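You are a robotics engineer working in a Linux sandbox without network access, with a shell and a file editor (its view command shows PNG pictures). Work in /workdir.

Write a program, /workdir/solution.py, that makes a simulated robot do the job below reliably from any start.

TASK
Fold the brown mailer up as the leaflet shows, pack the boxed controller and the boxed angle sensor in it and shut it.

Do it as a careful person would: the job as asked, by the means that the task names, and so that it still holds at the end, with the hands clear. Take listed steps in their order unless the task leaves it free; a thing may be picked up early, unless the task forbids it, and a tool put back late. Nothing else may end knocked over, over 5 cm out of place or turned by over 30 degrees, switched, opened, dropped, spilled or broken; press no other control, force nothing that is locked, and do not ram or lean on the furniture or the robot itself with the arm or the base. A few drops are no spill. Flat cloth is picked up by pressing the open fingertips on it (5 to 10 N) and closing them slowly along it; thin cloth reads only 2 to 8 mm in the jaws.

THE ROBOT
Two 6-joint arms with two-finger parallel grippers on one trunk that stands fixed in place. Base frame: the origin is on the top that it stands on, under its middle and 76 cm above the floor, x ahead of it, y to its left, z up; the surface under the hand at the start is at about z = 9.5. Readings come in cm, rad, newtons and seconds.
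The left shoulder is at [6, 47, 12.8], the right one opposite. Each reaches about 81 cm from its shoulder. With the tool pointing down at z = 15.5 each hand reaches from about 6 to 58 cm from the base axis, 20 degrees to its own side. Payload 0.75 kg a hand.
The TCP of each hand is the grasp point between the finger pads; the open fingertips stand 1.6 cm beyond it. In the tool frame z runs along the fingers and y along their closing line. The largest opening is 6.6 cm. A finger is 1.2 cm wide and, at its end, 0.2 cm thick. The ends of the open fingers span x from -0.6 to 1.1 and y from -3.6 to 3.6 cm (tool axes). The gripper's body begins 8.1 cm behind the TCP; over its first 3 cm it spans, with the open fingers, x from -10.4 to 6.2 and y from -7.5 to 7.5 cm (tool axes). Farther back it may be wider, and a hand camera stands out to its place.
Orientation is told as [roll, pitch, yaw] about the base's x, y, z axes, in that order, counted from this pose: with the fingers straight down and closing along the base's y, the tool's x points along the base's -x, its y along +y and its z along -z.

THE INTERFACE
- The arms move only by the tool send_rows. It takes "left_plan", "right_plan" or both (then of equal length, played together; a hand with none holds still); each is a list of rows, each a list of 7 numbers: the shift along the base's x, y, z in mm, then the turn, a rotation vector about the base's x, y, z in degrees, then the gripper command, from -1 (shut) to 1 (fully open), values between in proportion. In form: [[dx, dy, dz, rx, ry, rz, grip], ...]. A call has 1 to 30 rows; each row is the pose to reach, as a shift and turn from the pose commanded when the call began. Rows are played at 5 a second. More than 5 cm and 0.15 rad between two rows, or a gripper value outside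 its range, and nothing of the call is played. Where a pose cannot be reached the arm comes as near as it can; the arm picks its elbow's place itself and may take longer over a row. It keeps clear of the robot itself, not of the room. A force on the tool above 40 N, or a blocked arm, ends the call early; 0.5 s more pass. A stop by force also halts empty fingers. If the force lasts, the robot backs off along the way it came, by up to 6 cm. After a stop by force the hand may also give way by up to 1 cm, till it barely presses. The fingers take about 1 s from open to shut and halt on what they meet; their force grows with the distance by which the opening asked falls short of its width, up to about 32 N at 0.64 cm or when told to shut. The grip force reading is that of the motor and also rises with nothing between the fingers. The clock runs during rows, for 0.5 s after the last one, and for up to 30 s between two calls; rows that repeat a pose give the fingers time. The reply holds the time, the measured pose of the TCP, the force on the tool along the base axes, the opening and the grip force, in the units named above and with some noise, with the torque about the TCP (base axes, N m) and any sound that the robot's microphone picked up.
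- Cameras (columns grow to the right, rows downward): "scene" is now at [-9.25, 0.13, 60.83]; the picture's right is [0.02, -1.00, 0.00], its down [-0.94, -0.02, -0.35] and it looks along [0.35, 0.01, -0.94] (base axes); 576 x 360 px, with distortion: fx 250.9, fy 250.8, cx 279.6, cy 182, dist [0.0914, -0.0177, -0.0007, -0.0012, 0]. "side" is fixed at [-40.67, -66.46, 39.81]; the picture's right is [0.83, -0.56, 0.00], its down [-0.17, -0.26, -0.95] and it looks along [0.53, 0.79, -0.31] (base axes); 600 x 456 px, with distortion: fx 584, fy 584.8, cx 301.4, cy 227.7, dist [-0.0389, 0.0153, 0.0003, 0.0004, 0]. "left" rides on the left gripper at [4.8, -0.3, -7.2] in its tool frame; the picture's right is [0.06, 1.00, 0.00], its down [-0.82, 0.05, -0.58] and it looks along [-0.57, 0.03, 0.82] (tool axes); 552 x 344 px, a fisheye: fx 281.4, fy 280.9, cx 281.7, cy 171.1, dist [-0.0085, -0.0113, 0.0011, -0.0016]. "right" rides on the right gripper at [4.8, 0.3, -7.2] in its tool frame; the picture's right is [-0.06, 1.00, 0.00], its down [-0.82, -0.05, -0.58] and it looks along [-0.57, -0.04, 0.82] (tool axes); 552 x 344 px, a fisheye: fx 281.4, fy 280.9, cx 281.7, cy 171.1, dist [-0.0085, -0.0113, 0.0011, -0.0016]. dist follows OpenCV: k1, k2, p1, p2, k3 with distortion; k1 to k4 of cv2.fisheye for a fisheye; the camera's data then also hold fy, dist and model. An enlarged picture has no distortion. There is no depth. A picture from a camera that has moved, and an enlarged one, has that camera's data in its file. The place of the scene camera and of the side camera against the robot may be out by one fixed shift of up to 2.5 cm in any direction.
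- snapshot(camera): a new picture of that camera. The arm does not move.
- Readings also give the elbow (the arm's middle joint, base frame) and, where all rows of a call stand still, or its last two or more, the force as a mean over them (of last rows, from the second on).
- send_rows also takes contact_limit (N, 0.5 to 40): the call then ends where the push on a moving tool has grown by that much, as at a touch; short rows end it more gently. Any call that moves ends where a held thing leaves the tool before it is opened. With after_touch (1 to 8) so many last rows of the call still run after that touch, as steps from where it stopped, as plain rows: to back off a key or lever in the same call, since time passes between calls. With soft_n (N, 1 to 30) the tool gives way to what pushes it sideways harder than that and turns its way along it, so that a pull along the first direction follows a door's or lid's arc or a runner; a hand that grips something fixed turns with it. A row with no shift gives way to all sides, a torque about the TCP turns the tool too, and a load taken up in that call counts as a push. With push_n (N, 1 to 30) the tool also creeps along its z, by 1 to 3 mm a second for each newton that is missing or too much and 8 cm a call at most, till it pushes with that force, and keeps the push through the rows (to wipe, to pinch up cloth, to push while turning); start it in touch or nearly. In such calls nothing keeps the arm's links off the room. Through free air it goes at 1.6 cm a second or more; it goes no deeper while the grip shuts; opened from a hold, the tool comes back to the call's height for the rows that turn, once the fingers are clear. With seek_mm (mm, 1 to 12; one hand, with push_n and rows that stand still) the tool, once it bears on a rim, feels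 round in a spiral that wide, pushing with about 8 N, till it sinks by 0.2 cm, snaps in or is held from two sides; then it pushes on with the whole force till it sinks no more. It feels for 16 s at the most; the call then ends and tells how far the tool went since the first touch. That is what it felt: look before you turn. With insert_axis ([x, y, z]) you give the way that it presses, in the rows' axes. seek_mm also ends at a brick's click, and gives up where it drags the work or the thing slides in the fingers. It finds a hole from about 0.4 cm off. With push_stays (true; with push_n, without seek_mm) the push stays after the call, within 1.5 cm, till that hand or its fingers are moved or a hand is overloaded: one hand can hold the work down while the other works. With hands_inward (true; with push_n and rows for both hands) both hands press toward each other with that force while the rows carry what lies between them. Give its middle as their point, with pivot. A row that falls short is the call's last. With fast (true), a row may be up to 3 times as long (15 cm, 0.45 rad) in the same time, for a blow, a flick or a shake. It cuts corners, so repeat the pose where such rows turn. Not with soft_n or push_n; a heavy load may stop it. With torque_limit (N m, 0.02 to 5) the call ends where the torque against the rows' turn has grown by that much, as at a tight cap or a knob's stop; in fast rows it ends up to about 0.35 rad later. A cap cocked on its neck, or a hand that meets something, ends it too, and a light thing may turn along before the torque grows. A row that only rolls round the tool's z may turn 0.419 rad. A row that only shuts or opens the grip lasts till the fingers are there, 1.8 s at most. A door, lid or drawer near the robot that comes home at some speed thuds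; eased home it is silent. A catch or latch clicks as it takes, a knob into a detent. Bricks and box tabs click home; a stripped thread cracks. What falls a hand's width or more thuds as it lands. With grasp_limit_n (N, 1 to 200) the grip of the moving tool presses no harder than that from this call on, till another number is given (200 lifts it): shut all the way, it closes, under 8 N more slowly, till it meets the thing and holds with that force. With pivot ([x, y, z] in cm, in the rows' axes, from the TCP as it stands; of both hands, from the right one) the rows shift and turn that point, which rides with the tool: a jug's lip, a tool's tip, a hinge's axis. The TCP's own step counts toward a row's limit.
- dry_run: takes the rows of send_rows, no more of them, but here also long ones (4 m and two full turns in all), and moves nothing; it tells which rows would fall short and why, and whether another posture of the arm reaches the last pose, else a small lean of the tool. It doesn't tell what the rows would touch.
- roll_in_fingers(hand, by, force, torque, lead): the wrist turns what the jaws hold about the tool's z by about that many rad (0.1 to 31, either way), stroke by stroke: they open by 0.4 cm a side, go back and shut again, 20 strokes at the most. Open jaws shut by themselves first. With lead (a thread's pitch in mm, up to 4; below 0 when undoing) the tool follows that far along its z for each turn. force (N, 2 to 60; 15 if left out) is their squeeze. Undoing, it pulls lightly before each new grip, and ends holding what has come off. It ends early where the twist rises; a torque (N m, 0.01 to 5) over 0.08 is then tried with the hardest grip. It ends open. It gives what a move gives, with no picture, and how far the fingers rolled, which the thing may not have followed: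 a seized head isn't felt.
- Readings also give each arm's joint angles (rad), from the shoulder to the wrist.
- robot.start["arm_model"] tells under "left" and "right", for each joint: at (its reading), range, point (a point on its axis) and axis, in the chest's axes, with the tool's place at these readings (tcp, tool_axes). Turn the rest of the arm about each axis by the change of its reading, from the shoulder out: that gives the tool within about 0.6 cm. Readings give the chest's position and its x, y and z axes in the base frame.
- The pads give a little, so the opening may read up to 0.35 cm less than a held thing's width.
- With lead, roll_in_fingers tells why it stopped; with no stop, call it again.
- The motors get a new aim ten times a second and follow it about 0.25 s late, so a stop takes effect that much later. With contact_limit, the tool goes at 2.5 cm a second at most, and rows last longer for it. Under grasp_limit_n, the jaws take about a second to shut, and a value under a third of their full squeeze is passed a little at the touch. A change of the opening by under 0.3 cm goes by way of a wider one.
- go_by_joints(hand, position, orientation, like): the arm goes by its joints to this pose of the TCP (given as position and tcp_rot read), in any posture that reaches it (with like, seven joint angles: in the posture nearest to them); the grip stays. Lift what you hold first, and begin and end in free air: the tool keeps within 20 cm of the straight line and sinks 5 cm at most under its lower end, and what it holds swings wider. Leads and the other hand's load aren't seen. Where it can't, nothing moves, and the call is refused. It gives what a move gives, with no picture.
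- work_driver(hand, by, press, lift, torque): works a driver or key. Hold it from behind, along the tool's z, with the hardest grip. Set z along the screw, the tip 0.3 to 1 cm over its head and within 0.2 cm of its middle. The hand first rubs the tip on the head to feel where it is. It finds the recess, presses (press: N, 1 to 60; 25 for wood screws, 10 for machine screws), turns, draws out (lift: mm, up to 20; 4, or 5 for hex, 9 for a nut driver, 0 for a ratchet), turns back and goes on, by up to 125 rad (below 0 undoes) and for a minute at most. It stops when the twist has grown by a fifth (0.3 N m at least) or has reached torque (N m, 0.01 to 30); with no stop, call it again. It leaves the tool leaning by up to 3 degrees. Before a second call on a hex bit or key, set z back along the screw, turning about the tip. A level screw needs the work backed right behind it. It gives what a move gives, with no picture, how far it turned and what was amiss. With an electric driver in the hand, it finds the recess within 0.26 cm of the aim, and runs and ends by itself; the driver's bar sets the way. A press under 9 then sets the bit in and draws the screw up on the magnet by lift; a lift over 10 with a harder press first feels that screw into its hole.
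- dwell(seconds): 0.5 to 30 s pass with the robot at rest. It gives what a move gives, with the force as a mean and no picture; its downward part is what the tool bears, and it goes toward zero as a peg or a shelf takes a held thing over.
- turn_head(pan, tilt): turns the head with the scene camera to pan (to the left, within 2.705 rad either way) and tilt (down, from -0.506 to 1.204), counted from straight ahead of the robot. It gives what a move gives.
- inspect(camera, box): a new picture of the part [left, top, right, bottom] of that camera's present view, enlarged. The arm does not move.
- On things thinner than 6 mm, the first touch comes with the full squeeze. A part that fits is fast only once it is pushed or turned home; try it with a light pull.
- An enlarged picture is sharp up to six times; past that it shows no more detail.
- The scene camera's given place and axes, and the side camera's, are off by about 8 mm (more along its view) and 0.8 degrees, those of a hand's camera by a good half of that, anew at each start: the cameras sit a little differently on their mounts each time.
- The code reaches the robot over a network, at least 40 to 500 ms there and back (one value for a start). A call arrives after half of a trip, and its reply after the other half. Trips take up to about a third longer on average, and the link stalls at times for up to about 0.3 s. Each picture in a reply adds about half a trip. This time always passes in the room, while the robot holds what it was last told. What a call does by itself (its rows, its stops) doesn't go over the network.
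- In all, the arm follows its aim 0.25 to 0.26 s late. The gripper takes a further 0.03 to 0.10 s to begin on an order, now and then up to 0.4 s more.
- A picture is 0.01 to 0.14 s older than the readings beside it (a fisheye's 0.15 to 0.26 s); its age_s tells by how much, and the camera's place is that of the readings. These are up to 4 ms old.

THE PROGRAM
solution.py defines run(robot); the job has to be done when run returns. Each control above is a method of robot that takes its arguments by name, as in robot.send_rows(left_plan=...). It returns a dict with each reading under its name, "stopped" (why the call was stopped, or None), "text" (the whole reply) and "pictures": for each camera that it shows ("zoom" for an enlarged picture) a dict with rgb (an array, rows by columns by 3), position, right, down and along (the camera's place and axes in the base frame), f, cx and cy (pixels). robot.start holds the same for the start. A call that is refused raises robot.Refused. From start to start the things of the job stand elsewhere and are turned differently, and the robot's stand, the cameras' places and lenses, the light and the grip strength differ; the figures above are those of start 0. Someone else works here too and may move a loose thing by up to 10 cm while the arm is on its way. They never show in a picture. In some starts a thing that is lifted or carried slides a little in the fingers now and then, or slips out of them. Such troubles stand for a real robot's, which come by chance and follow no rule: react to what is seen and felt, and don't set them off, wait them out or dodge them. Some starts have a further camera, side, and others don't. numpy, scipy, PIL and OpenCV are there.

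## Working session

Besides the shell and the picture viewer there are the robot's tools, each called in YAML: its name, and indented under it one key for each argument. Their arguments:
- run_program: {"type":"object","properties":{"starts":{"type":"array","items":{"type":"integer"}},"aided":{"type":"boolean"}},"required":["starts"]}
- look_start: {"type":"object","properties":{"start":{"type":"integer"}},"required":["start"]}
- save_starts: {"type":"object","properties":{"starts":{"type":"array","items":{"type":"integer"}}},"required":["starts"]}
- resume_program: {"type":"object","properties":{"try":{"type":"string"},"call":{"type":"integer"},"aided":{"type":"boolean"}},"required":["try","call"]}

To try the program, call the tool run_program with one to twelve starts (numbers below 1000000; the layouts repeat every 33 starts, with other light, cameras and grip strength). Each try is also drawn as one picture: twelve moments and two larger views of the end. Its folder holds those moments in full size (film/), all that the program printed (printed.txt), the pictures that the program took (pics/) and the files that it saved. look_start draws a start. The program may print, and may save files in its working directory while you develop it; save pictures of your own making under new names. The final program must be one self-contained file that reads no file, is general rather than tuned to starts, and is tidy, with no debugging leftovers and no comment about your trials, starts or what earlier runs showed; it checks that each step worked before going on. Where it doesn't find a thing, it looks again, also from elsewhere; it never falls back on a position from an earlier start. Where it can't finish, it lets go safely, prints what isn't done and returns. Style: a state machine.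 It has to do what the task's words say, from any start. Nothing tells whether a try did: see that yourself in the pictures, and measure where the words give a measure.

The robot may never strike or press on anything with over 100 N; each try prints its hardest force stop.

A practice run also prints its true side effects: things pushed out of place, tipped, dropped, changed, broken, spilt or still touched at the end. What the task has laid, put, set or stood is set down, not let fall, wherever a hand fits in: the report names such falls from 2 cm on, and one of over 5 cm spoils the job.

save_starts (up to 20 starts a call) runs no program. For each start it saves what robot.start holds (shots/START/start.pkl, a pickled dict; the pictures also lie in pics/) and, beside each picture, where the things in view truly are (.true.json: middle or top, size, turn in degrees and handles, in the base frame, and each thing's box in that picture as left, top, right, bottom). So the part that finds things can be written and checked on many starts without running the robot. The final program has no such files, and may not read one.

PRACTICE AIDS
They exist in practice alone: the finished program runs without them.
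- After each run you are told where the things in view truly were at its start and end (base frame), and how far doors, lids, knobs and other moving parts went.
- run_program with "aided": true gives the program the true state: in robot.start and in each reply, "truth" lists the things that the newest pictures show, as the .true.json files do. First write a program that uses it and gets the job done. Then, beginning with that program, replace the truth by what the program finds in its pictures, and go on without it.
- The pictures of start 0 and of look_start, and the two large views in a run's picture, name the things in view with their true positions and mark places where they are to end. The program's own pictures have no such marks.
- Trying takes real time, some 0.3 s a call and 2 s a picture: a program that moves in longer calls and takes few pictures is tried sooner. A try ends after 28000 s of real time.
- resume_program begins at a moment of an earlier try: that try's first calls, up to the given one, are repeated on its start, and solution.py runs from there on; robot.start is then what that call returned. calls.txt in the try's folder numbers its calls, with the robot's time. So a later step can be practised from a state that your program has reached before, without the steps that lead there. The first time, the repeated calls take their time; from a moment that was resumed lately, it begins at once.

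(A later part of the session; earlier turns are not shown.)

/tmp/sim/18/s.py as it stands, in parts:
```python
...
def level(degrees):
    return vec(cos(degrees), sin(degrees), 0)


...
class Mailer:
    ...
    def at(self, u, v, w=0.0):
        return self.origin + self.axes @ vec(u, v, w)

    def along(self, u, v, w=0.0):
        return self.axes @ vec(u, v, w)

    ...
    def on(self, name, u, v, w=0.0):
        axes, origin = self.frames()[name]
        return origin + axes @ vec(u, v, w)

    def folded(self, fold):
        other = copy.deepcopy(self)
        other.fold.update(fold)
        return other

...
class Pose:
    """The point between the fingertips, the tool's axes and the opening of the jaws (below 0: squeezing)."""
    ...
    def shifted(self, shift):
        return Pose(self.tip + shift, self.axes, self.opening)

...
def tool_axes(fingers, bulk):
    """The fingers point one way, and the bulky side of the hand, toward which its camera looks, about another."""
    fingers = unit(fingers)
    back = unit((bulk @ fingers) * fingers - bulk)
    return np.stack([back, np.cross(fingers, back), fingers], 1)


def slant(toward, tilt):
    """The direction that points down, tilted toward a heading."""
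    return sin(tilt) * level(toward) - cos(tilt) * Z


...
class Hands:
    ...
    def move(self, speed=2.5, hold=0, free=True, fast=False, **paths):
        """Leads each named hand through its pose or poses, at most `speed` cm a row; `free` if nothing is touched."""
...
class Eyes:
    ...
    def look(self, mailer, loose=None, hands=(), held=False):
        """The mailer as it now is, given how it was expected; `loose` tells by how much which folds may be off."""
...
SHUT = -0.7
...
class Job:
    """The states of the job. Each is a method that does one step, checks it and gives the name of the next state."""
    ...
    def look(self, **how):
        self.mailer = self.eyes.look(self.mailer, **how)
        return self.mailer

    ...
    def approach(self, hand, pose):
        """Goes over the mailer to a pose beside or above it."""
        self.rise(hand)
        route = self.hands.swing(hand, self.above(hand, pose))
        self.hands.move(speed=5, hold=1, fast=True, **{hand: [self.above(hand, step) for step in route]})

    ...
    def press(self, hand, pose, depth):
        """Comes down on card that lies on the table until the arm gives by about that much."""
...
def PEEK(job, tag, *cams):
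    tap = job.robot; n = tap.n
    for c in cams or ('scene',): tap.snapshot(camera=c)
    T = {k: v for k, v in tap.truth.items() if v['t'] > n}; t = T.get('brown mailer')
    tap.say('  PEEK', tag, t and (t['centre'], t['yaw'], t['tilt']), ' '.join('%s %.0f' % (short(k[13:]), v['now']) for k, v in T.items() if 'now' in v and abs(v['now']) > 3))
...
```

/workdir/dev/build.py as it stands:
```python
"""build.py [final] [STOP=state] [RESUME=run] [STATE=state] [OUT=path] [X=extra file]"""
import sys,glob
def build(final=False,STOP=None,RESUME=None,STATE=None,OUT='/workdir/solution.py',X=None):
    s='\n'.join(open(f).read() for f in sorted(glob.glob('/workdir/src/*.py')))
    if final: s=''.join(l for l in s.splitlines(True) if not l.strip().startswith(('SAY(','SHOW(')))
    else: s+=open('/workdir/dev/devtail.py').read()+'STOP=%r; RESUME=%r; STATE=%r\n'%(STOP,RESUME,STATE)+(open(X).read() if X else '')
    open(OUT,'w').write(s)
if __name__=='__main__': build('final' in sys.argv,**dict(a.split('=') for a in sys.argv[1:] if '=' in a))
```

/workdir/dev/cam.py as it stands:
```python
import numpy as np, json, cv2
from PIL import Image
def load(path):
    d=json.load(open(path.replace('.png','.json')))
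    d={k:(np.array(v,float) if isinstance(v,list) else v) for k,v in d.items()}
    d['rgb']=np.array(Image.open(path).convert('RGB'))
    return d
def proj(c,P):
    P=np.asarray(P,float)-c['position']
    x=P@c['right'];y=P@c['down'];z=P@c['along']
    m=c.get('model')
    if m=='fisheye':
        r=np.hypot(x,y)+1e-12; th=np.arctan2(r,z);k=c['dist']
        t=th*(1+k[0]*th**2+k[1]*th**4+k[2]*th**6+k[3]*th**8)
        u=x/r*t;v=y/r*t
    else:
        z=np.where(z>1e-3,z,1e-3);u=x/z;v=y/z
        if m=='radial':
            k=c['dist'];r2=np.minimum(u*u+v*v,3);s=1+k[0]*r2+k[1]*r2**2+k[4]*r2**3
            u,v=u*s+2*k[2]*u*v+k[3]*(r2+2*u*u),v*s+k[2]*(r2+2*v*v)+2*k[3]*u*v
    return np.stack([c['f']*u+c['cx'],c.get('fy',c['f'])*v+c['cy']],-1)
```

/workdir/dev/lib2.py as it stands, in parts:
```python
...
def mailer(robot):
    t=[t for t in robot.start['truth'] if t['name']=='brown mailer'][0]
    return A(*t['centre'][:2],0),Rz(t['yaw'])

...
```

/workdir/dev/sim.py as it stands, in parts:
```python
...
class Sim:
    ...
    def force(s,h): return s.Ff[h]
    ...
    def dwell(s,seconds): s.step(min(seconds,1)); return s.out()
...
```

```bash
cd /workdir && cat $(ls -d runs/* | tail -1)/log.txt | cut -c1-200
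```

```text
265 #0 TEXT ['taken']
265 #141 resumed 264.9 exp
265 #141 STATE exp
269 #144   look 132 0.89 at [ 8.4  17.56  0.1 ] yaw -9.2 err [ 0.1   0.36 -0.1 ] -0.2 tilt 0 FW 90/88 BW 60/61 L 10/8 LFE 90/89 LBE 90/89 LOW 90/90 LWT 90/78 LIW 90/101
277 #147 TEXT ["left hand out of reach, approached as far as the arm can: row 11 (row 11: the arm would meet the robot's body; short by 0.4 cm and 0.0 rad)"]
279 #148   60 l tip [ 3.5  26.2   4.56] err [-0.22  0.11  0.07] rot [-0.1  -0.52  0.5 ] F [-2.2  2.  -3.8] w 0.0
279 #149   PEEK 60 ([9.3, 17.4, 0.4], -12.0, 2) LIW 101 LOW 90 LFE 89 LWT 78 FW 89 LBE 89 BW 70 LLWi 4 L 8
280 #150   68 l tip [ 3.4  25.65  4.87] err [-0.22  0.18  0.04] rot [ 0.   -0.51  0.55] F [-4.   5.8 -2.8] w 0.0
280 #151   PEEK 68 ([9.4, 17.2, 0.6], -11.0, 4) LIW 101 LOW 90 LFE 89 LWT 78 FW 91 LBE 89 BW 70 L 8
282 #152   74 l tip [ 3.37 25.33  5.04] err [-0.16  0.36 -0.  ] rot [-0.08 -0.36  0.6 ] F [-4.1  6.5 -1.6] w 0.0
282 #153   PEEK 74 ([9.6, 17.1, 0.6], -10.0, 4) LIW 101 LOW 90 LFE 89 LWT 78 FW 91 LBE 90 BW 71 L 8
283 #154   80 l tip [ 3.29 24.98  5.15] err [-0.16  0.53 -0.04] rot [ 0.46 -0.27  0.51] F [-4.1 11.9 -0.2] w 0.0
283 #155   PEEK 80 ([9.6, 17.0, 0.7], -9.0, 4) LIW 101 LOW 90 LFE 89 LWT 78 FW 91 LBE 90 BW 71 L 8
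284 #156   86 l tip [ 3.08 24.64  5.23] err [-0.28  0.73 -0.05] rot [0.52 0.13 0.73] F [-6.6 16.7  1.7] w 0.0
284 #157   PEEK 86 ([9.6, 16.8, 0.7], -8.0, 4) LIW 102 LOW 90 LFE 89 LWT 77 FW 91 LBE 90 BW 72 L 7
286 #158   92 l tip [ 2.94 24.21  5.18] err [-0.34  0.83 -0.13] rot [0.76 0.1  0.97] F [-7.4 16.3  1.8] w 0.0
286 #159   PEEK 92 ([9.6, 16.5, 0.7], -6.0, 4) LIW 103 LOW 90 LFE 89 LWT 76 FW 91 LBE 90 BW 72 L 7
287 #160   98 l tip [ 2.77 23.7   5.09] err [-0.42  0.85 -0.2 ] rot [ 0.8  -0.07  1.17] F [-8.6 19.3  3.3] w 0.0
287 #161   PEEK 98 ([9.7, 16.3, 0.6], -4.0, 3) LIW 104 LOW 90 LFE 89 LWT 75 FW 91 LBE 90 BW 72 LLWi -4 L 7
288 #162   104 l tip [ 2.7  23.26  5.04] err [-0.4   0.95 -0.18] rot [ 0.9  -0.01  0.99] F [-9.8 19.3  3.6] w 0.0
288 #163   PEEK 104 ([9.8, 16.0, 0.6], -2.0, 3) LIW 106 LOW 90 LFE 89 LWT 73 FW 91 LBE 90 BW 72 LLWi -5 L 7
290 #165   PEEK released ([8.6, 17.1, 0.8], -9.0, 4) LIW 108 LOW 90 LFE 89 LWT 71 FW 91 LBE 90 BW 72 L 7
292 #168   PEEK off ([8.5, 17.2, 0.7], -9.0, 3) LIW 108 LOW 90 LFE 89 LWT 71 FW 90 LBE 90 BW 72
292 #168 END done cpu 47
```

```bash
cd /workdir && cat > /tmp/x1.py <<'E'
def fold_back(self):
    def pin():
        return Pose(self.mailer.at(-16.5, 1.5, 0.2), tool_axes(slant(145, 38), level(55)), SHUT)
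    def under(angle, v=24):
        ahead = self.mailer.yaw - 90
        tip = self.mailer.folded({'back wall': angle}).on('back wall', -2, v, -0.4)
        return Pose(tip, tool_axes(slant(ahead, np.interp(angle, (125, 170), (45, 35))), level(ahead)), SHUT)
    self.approach('left', under(0).shifted(self.mailer.along(0, 4.5)))
    self.approach('right', pin())
    self.look()
    self.press('right', pin(), 0.8)
    outside = under(0).shifted(self.mailer.along(0, 4.5))
    self.hands.move(speed=3.5, left=[outside.shifted(4 * Z), outside.shifted(-3.7 * Z)])
    self.hands.move(speed=1.8, free=False, hold=1, left=[under(a, np.interp(a, (60, 110, 125), (24, 16, 10.2))) for a in np.r_[-11:131:5]])
    PEEK(self, 130)
    for a in (140, 150, 160, 170, 180, 190, 200):
        self.hands.move(speed=0.5, free=False, hold=1, left=under(a, 10.2)); SHOW(a, 'left'); PEEK(self, a, 'scene', 'left')
        if self.hands['left'].force[2] > 24: break
    back = [under(a, np.interp(a, (110, 125), (16, 10.2))) for a in np.r_[160:65:-10]] + [under(70, 16).back(3)]
    self.hands.move(speed=1.5, free=False, left=back); PEEK(self, 'released')
    self.robot.dwell(seconds=10); PEEK(self, '10 s')
    self.hands.move(speed=1.5, free=False, left=back[::-1] + [under(a, 10.2)]); SHOW(a, 'left'); PEEK(self, 'again')
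    self.robot.dwell(seconds=25); PEEK(self, 'held')
    self.hands.move(speed=1.5, free=False, left=back); PEEK(self, 'released')
    return 'done'
Job.fold_back = fold_back
E
python3 dev/sim.py 18 resume=fold_back X=/tmp/x1.py | cut -c1-200 | grep -v " r tip"; python3 dev/build.py RESUME=033_start6 X=/tmp/x1.py
```

```text
start 18 t 122 peak 40 {'name': 'brown mailer', 'centre': [31.1, 18.6, 0.1], 'yaw': 83.5, 'tilt': 0} FW 69 BW 60 L -25 TF -62 set()
  near tuck flap/left d405 -0.1 @102-108; -0.1 @114-116
  near lid/left d405 -0.0 @103-106
  near left lid wing/right d405 0.0 @116-122
78 #49 STATE fold_back
86 #54   look 381 0.99 at [ 9.31 22.39  0.1 ] yaw 89.8 err [ 0.11 -0.01 -0.  ] -0.0 tilt 0 FW 69/69
99 #60   PEEK 130 ([11.3, 22.2, 0.1], 84.1, 0) FW 69 BW 108
101 #61   140 l tip [ 8.15 20.32  3.93] err [-0.14 -0.08  0.09] rot [-0.14 -0.05 -0.34] F [-2.9  0.3  4. ] w 0.0
101 #63   PEEK 140 ([12.5, 21.9, 0.1], 80.3, 0) FW 69 BW 107
102 #64   150 l tip [ 8.76 20.42  3.11] err [-0.12  0.03 -0.01] rot [ 0.    0.12 -0.02] F [-1.4  0.5  1.2] w 0.0
102 #66   PEEK 150 ([14.5, 21.1, 0.1], 73.8, 0) FW 69 BW 91 L 6
103 #67   160 l tip [ 9.22 20.38  2.32] err [-0.12 -0.01  0.01] rot [-0.03  0.06 -0.1 ] F [-1.8  0.4  1.7] w 0.0
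103 #69   PEEK 160 ([14.8, 21.0, 0.1], 72.5, 0) FW 69 BW 94 L 6
104 #70   170 l tip [ 9.56 20.35  1.46] err [-0.09 -0.04  0.04] rot [-0.11  0.04 -0.12] F [-1.6  0.4  1.6] w 0.0
104 #72   PEEK 170 ([15.2, 20.8, 0.1], 71.4, 0) FW 69 BW 96 L 6
105 #73   180 l tip [ 9.78 20.36  0.53] err [-0.02 -0.03  0.03] rot [-0.05 -0.08 -0.12] F [-0.7  0.2  1.1] w 0.0
105 #75   PEEK 180 ([15.5, 20.6, 0.1], 70.3, 0) FW 69 BW 96 L 7
106 #76   190 l tip [ 9.78 20.33  0.3 ] err [-0.01 -0.06  0.73] rot [-0.06 -1.44 -0.57] F [-10.4   9.6  37.2] w 0.04
106 #78   PEEK 190 ([15.6, 20.6, 0.1], 70.0, 0) FW 69 BW 95 L 7
111 #80   PEEK released ([16.1, 20.2, 0.1], 68.4, 0) FW 69 BW 54
112 #82   PEEK 10 s ([16.1, 20.2, 0.1], 68.4, 0) FW 69 BW 54
116 #83   190 l tip [ 9.6  19.81  0.29] err [-0.19 -0.59  0.73] rot [-0.63 -1.3  -2.03] F [-10.7   3.8  32.1] w 0.02
116 #84   PEEK again ([31.1, 18.5, 0.2], 83.5, 1) FW 69 BW 62 L -26 TF -65
117 #86   PEEK held ([31.1, 18.6, 0.1], 83.5, 0) FW 69 BW 60 L -25 TF -62
122 #88   PEEK released ([31.1, 18.6, 0.1], 83.5, 0) FW 69 BW 60 L -25 TF -62
122 #88 END done cpu 23
25 s
```

```bash
cd /workdir; ls; ls dev; wc -l src/*.py dev/*.py; cat src/a_geometry.py
```

```text
dev
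pics
runs
shots
solution.py
src
start0
L.py
build.py
cam.py
devtail.py
e.py
fake.py
fr.py
geo.py
kin.py
lib0.py
lib1.py
lib2.py
lk.py
mont.py
ortho.png
ortho.py
par.sh
sim.py
top.py
tr.py
v.py
   140 src/a_geometry.py
   262 src/b_vision.py
   241 src/c_arms.py
   110 src/d_eyes.py
   388 src/e_job.py
     5 src/z_run.py
   115 dev/L.py
     8 dev/build.py
    21 dev/cam.py
    63 dev/devtail.py
    22 dev/e.py
    36 dev/fake.py
     8 dev/fr.py
    15 dev/geo.py
    24 dev/kin.py
    93 dev/lib0.py
   101 dev/lib1.py
   129 dev/lib2.py
    22 dev/lk.py
    13 dev/mont.py
    22 dev/ortho.py
   256 dev/sim.py
    16 dev/top.py
     6 dev/tr.py
    20 dev/v.py
  2136 total
"""Folds a roll-end mailer, packs two boxed parts in it and shuts it.

Lengths are in cm and angles in degrees, except joint angles (rad). The mailer's own axes are u (across, to its
right), v (from the front wall to the lid) and w (up from its floor).
"""
import copy
import re

import cv2
import numpy as np
from scipy.optimize import least_squares
from scipy.spatial.transform import Rotation

# ---------------------------------------------------------------- vectors and turns


def vec(*values):
    return np.array(values, float)


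def unit(v):
    return v / np.maximum(np.linalg.norm(v, axis=-1, keepdims=True), 1e-9)


def sin(degrees):
    return np.sin(np.radians(degrees))


def cos(degrees):
    return np.cos(np.radians(degrees))


def wrap(degrees):
    return (degrees + 180) % 360 - 180


def heading(v):
    return float(np.degrees(np.arctan2(v[1], v[0])))


def level(degrees):
    return vec(cos(degrees), sin(degrees), 0)


def turn(rotation_vector):
    return cv2.Rodrigues(np.radians(np.asarray(rotation_vector, float)))[0]


def turn_vector(matrix):
    return np.degrees(Rotation.from_matrix(matrix).as_rotvec())


X, Y, Z = np.eye(3)

# ---------------------------------------------------------------- the mailer

CARD = 0.2
HALF_DEPTH = 4.85
WALL = 6.25
EAR_HINGE = 7.92
SIDE_HINGE = 8.2
LID = 9.45
WING_HINGE = 7.24
SIDES = {'left': -1, 'right': 1}


def make_panels():
    """name: (parent, a point on the hinge, the hinge's axis, the outline on the flat blank)."""
    def mirrored(half):
        return half + [(-u, v) for u, v in reversed(half)]

    panels = {
        'floor': (None, (0, 0), (1, 0), mirrored([(8.2, -4.85), (8.2, 4.85)])),
        'front wall': ('floor', (0, -4.85), (-1, 0), mirrored([(7.92, -11.1), (7.92, -4.85)])),
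        'back wall': ('floor', (0, 4.85), (1, 0), mirrored([(7.92, 4.85), (7.92, 11.1)])),
        'lid': ('back wall', (0, 11.1), (1, 0), mirrored([(7.24, 11.1), (7.24, 20.55)])),
        'tuck flap': ('lid', (0, 20.55), (1, 0),
                      mirrored([(6.75, 20.55), (6.75, 24.3), (6.4, 25.3), (5.6, 25.95), (4.7, 26.15)])),
    }
    ear = [(7.92, 5.15), (12.0, 5.15), (12.35, 5.5), (12.35, 9.45), (9.9, 10.75), (7.92, 10.9)]
    wing = [(7.24, 11.3), (8.3, 11.45), (9.4, 11.9), (10.6, 12.8), (11.6, 13.9), (12.55, 15.3), (12.55, 18.1),
            (7.24, 19.9)]
    for side, s in SIDES.items():
        for part, parent, hinge, outline in (
                ('front ear', 'front wall', 7.92, [(u, -v) for u, v in ear]),
                ('back ear', 'back wall', 7.92, ear),
                ('outer wall', 'floor', 8.2, [(8.2, -4.85), (8.8, -5), (14.45, -5), (14.45, 5), (8.8, 5), (8.2, 4.85)]),
                ('wall top', side + ' outer wall', 14.45, [(14.45, -4.63), (15.02, -4.63), (15.02, 4.63), (14.45, 4.63)]),
                ('inner wall', side + ' wall top', 15.02, [(15.02, -4.63), (21.05, -4.33), (21.05, 4.33), (15.02, 4.63)]),
                ('lid wing', 'lid', 7.24, wing)):
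            panels[f'{side} {part}'] = (parent, (s * hinge, 0), (0, -s), [(s * u, v) for u, v in outline])
    return panels


PANELS = make_panels()
NAMES = list(PANELS)


class Mailer:
    """Where the middle of the mailer's floor is, how the floor is turned and how far each crease is folded."""

    def __init__(self, origin, yaw):
        self.origin = vec(origin[0], origin[1], CARD / 2)
        self.axes = turn(yaw * Z)
        self.fold = dict.fromkeys(NAMES[1:], 0.0)

    @property
    def yaw(self):
        return heading(self.axes[:, 0])

    def at(self, u, v, w=0.0):
        return self.origin + self.axes @ vec(u, v, w)

    def along(self, u, v, w=0.0):
        return self.axes @ vec(u, v, w)

    def frames(self):
        """For each panel, the turn and the shift that take points of the flat blank to where they now are."""
        frames = {'floor': (self.axes, self.origin)}
        for name, (parent, pivot, axis, _) in PANELS.items():
            if parent:
                bend, pivot = turn(self.fold[name] * vec(*axis, 0)), vec(*pivot, 0)
                axes, origin = frames[parent]
                frames[name] = (axes @ bend, origin + axes @ (pivot - bend @ pivot))
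        return frames

    def on(self, name, u, v, w=0.0):
        axes, origin = self.frames()[name]
        return origin + axes @ vec(u, v, w)

    def folded(self, fold):
        other = copy.deepcopy(self)
        other.fold.update(fold)
        return other

    def placed(self, x, y, yaw, lift=0.0):
        other = Mailer((x, y), yaw).folded(self.fold)
        other.origin[2] += lift
        return other
```

```bash
cd /workdir; cat src/c_arms.py
```

```text
# ---------------------------------------------------------------- the arms

HANDS = ('left', 'right')
SHOULDER = {'left': vec(6, 47, 12.8), 'right': vec(6, -47, 12.8)}
JOINT_LOW = vec(-3.0, -1.78, 0.07, -3.0, -1.78, -3.0)
JOINT_HIGH = vec(3.0, 1.19, 3.05, 3.0, 2.15, 3.0)
TOOL_ON_WRIST = np.array([[0, 0, 1.0], [0, 1, 0], [-1, 0, 0]])
TOOL_DOWN = np.diag([-1.0, 1, -1])
FINGERTIP = vec(0.4, 0, 1.62)
OPEN = 6.6


class Failed(Exception):
    """A step did not work."""


class Pose:
    """The point between the fingertips, the tool's axes and the opening of the jaws (below 0: squeezing)."""

    def __init__(self, tip, axes, opening):
        self.tip, self.axes, self.opening = tip, axes, opening

    @property
    def tcp(self):
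        return self.tip - self.axes @ FINGERTIP

    def shifted(self, shift):
        return Pose(self.tip + shift, self.axes, self.opening)

    def opened(self, opening):
        return Pose(self.tip, self.axes, opening)

    def back(self, distance):
        return self.shifted(-distance * self.axes[:, 2])

    def at_height(self, z):
        return self.shifted((z - self.tip[2]) * Z)

    def turned(self, rotation, about):
        return Pose(about + rotation @ (self.tip - about), rotation @ self.axes, self.opening)

    def toward(self, other, t):
        return Pose(self.tip + t * (other.tip - self.tip), turn(t * turn_vector(other.axes @ self.axes.T)) @ self.axes,
                    self.opening + t * (other.opening - self.opening))


def tool_axes(fingers, bulk):
    """The fingers point one way, and the bulky side of the hand, toward which its camera looks, about another."""
    fingers = unit(fingers)
    back = unit((bulk @ fingers) * fingers - bulk)
    return np.stack([back, np.cross(fingers, back), fingers], 1)


def slant(toward, tilt):
    """The direction that points down, tilted toward a heading."""
    return sin(tilt) * level(toward) - cos(tilt) * Z


def about(axis, radians):
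    return cv2.Rodrigues(axis * radians)[0]


def forward(hand, q):
    """The TCP and the tool's axes at these joint angles."""
    s = SIDES[hand]
    axes = about(Z, s * q[0]) @ about(Y, q[1])
    elbow = SHOULDER[hand] + axes @ vec(6, 0, 30)
    axes = axes @ about(Y, q[2] - np.pi / 2)
    wrist = elbow + 30 * axes[:, 0]
    axes = axes @ about(X, s * q[3]) @ about(Y, q[4]) @ about(X, s * q[5])
    return wrist + 20 * axes[:, 0], axes @ TOOL_ON_WRIST


def inverse(hand, tcp, axes, near=None):
    """Joint angles for a pose: the posture nearest to `near`, else the one with the wrist bent down."""
    s = SIDES[hand]
    span = tcp - 20 * axes[:, 2] - SHOULDER[hand]
    azimuth, distance, upper = np.arctan2(span[1], span[0]), np.linalg.norm(span), np.hypot(6, 30)
    if not 3 < distance < upper + 30:
        return None
    rise = np.arcsin(span[2] / distance) + np.arccos((upper ** 2 + distance ** 2 - 900) / (2 * upper * distance))
    shoulder = np.arctan2(30, 6) - rise
    elbow = np.pi - np.arccos((upper ** 2 + 900 - distance ** 2) / (60 * upper)) + np.arctan2(6, 30)
    rest = (about(Z, azimuth) @ about(Y, shoulder + elbow - np.pi / 2)).T @ axes @ TOOL_ON_WRIST.T
    twist, bend, roll = np.arctan2(rest[1, 0], -rest[2, 0]), np.arccos(np.clip(rest[0, 0], -1, 1)), np.arctan2(*rest[0, 1:])
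    q = vec(s * azimuth, shoulder, elbow, s * twist, bend, s * roll)
    flipped = (q * [1, 1, 1, 1, -1, 1] + np.pi * vec(1, 1, 1, 2, 1, 2)) % (2 * np.pi) - np.pi
    return flipped if near is not None and abs(flipped - near).sum() < abs(q - near).sum() else q


class Arm:
    """One arm: what it was told, where it truly is, and how to lead it so that sag and friction cancel."""

    def __init__(self, hand, reply):
        self.hand = hand
        self.zero = np.zeros(6)
        self.drift = np.zeros(6)
        self.read(reply)
        self.anchor(forward(hand, self.joints), OPEN)

    def read(self, reply):
        def get(name):
            return np.array(reply[f'{self.hand}_{name}'], float)

        rough = np.delete(get('joint angles'), 2)
        fine = inverse(self.hand, get('position'), Rotation.from_euler('xyz', get('tcp_rot')).as_matrix() @ TOOL_DOWN, rough)
        self.joints = rough if fine is None or abs(fine - rough).max() > 0.05 else fine
        self.width, self.force = float(get('grip_width')), get('ft_force')

    def pose_at(self, joints, opening):
        tcp, axes = forward(self.hand, joints + self.zero)
        return Pose(tcp + axes @ FINGERTIP, axes, opening)

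    @property
    def pose(self):
        return self.pose_at(self.joints, self.width)

    def calibrate(self, zero):
        self.zero = zero
        self.aim = self.pose_at(self.aim_joints, self.aim.opening)

    def joints_for(self, pose, near=None):
        """The joint readings at which the hand truly has this pose, or None where it is out of reach."""
        q = inverse(self.hand, pose.tcp, pose.axes, near)
        return None if q is None or (q - self.zero < JOINT_LOW).any() or (q - self.zero > JOINT_HIGH).any() else q - self.zero

    def slack(self, q):
        """How far each joint sags from its command, and how far friction lets it stay off that."""
        tcp, axes = forward(self.hand, q)
        radius = np.linalg.norm((tcp - 10 * axes[:, 2] - SHOULDER[self.hand])[:2])
        return vec(0, 0.5 * radius, 4.5, -1.5, 3, 0) / 1000, vec(3, 5 + 0.27 * radius, 8.5, 2.5, 4, 3) / 1000

    def anchor(self, command, opening):
        self.command, self.aim_joints = command, self.joints
        self.aim = self.pose_at(self.joints, opening)
        told = inverse(self.hand, *command, self.joints)
        sag, friction = self.slack(self.joints)
        self.way = np.zeros(6) if told is None else np.clip((sag + told - self.joints) / friction, -1, 1)

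    def lead(self, pose):
        """Takes a pose as the next aim and gives the TCP and axes to command for it."""
        q = self.joints_for(pose, self.aim_joints)
        if q is None or abs(q - self.aim_joints).max() > 1.2:
            raise Failed(f'the {self.hand} hand cannot reach {np.round(pose.tip, 1)}')
        self.way = np.clip(self.way + (q - self.aim_joints) / 0.002, -1, 1)
        self.aim, self.aim_joints = pose, q
        sag, friction = self.slack(q)
        self.command = forward(self.hand, q - sag - self.drift + friction * self.way)
        return self.command


class Hands:
    """Moves both arms along true poses."""

    def __init__(self, robot):
        self.robot = robot
        self.arms = {hand: Arm(hand, robot.start) for hand in HANDS}
        self.heard = ''
        self.holder = None

    def __getitem__(self, hand):
        return self.arms[hand]

    def take(self, reply):
        for arm in self.arms.values():
            arm.read(reply)
        self.heard += reply['text']

    def reset(self, hand):
        """Makes the commanded pose known again; the hand must be in free air."""
        arm = self.arms[hand]
        tcp, axes = forward(hand, arm.joints)
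        self.take(self.robot.go_by_joints(hand=hand, position=tcp.tolist(), like=np.insert(arm.joints, 2, 0).tolist(),
                                          orientation=Rotation.from_matrix(axes @ TOOL_DOWN).as_euler('xyz').tolist()))
        arm.anchor((tcp, axes), arm.aim.opening)

    def move(self, speed=2.5, hold=0, free=True, fast=False, **paths):
        """Leads each named hand through its pose or poses, at most `speed` cm a row; `free` if nothing is touched."""
        paths = {hand: path if isinstance(path, list) else [path] for hand, path in paths.items()}
        rows = {hand: [self.arms[hand].aim] for hand in paths}
        for i in range(max(map(len, paths.values()))):
            legs = {hand: (rows[hand][-1], path[min(i, len(path) - 1)]) for hand, path in paths.items()}
            count = max(max(np.linalg.norm(b.tip - a.tip) / speed, abs(b.opening - a.opening) / 1.5, 0.5,
                            np.linalg.norm(turn_vector(b.axes @ a.axes.T)) / (12 if fast else 5.5)) for a, b in legs.values())
            count = int(np.ceil(count - 1e-6))
            for hand, (a, b) in legs.items():
                rows[hand] += [a.toward(b, (k + 1) / count) for k in range(count)]
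        rows = {hand: poses[1:] + poses[-1:] * hold for hand, poses in rows.items()}
        for hand, poses in rows.items():
            trial = copy.deepcopy(self.arms[hand])
            for pose in poses:
                trial.lead(pose)
        first, count = 0, len(next(iter(rows.values())))
        aims = {hand: [arm.aim] * count for hand, arm in self.arms.items()}
        for _ in range(25):
            played = self.play({hand: poses[first:first + 30] for hand, poses in rows.items()}, free, fast)
            first += played
            if first >= count:
                return
            if played < 30:
                rows = {**aims, **rows}
        raise Failed('the move was stopped again and again')

    def play(self, rows, free, fast):
        """Sends one call's rows and tells how many were played; card slipping past idle fingers only interrupts them."""
        plans, before = {}, {hand: self.arms[hand].joints for hand in rows}
        for hand, poses in rows.items():
            arm = self.arms[hand]
            origin, start_axes = arm.command
            plans[hand + '_plan'] = [
                [*(10 * (tcp - origin)).tolist(), *turn_vector(axes @ start_axes.T).tolist(),
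                 float(np.clip(2 * pose.opening / OPEN - 1, -1, 1))] for pose in poses for tcp, axes in [arm.lead(pose)]]
        reply = self.robot.send_rows(**plans, fast=fast)
        self.take(reply)
        if not reply['stopped']:
            for hand in rows if free else ():
                arm = self.arms[hand]
                arm.drift += 0.35 * (arm.joints - arm.aim_joints) * (abs(arm.joints - before[hand]) > 0.004)
            return 30
        for hand, arm in self.arms.items():
            arm.anchor(forward(hand, arm.joints), arm.aim.opening)
        slipped = re.search(r'row (\d+) \((\w+) hand\): the held thing left', reply['stopped'])
        if not slipped or slipped[2] == self.holder:
            raise Failed(f'the move was stopped: {reply["stopped"]}')
        return int(slipped[1]) - 1

    def swing(self, hand, goal):
        """The poses along which a hand gets to a goal by turning each joint evenly."""
        arm = self.arms[hand]
        end = arm.joints_for(goal)
        if end is None:
            raise Failed(f'the {hand} hand cannot reach {np.round(goal.tip, 1)}')
        fine = [arm.pose_at(arm.aim_joints + t * (end - arm.aim_joints), goal.opening) for t in np.linspace(0, 1, 41)]
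        effort = np.cumsum([0] + [max(np.linalg.norm(b.tip - a.tip) / 4.6, np.linalg.norm(turn_vector(b.axes @ a.axes.T)) / 11)
                                  for a, b in zip(fine, fine[1:])])
        shares = np.interp(np.linspace(0, effort[-1], int(effort[-1]) + 2)[1:], effort, np.linspace(0, 1, 41))
        return [arm.pose_at(arm.aim_joints + t * (end - arm.aim_joints), goal.opening) for t in shares[:-1]] + [goal]

    def travel(self, **goals):
        self.move(speed=5, hold=1, fast=True, **{hand: self.swing(hand, goal) for hand, goal in goals.items()})
```

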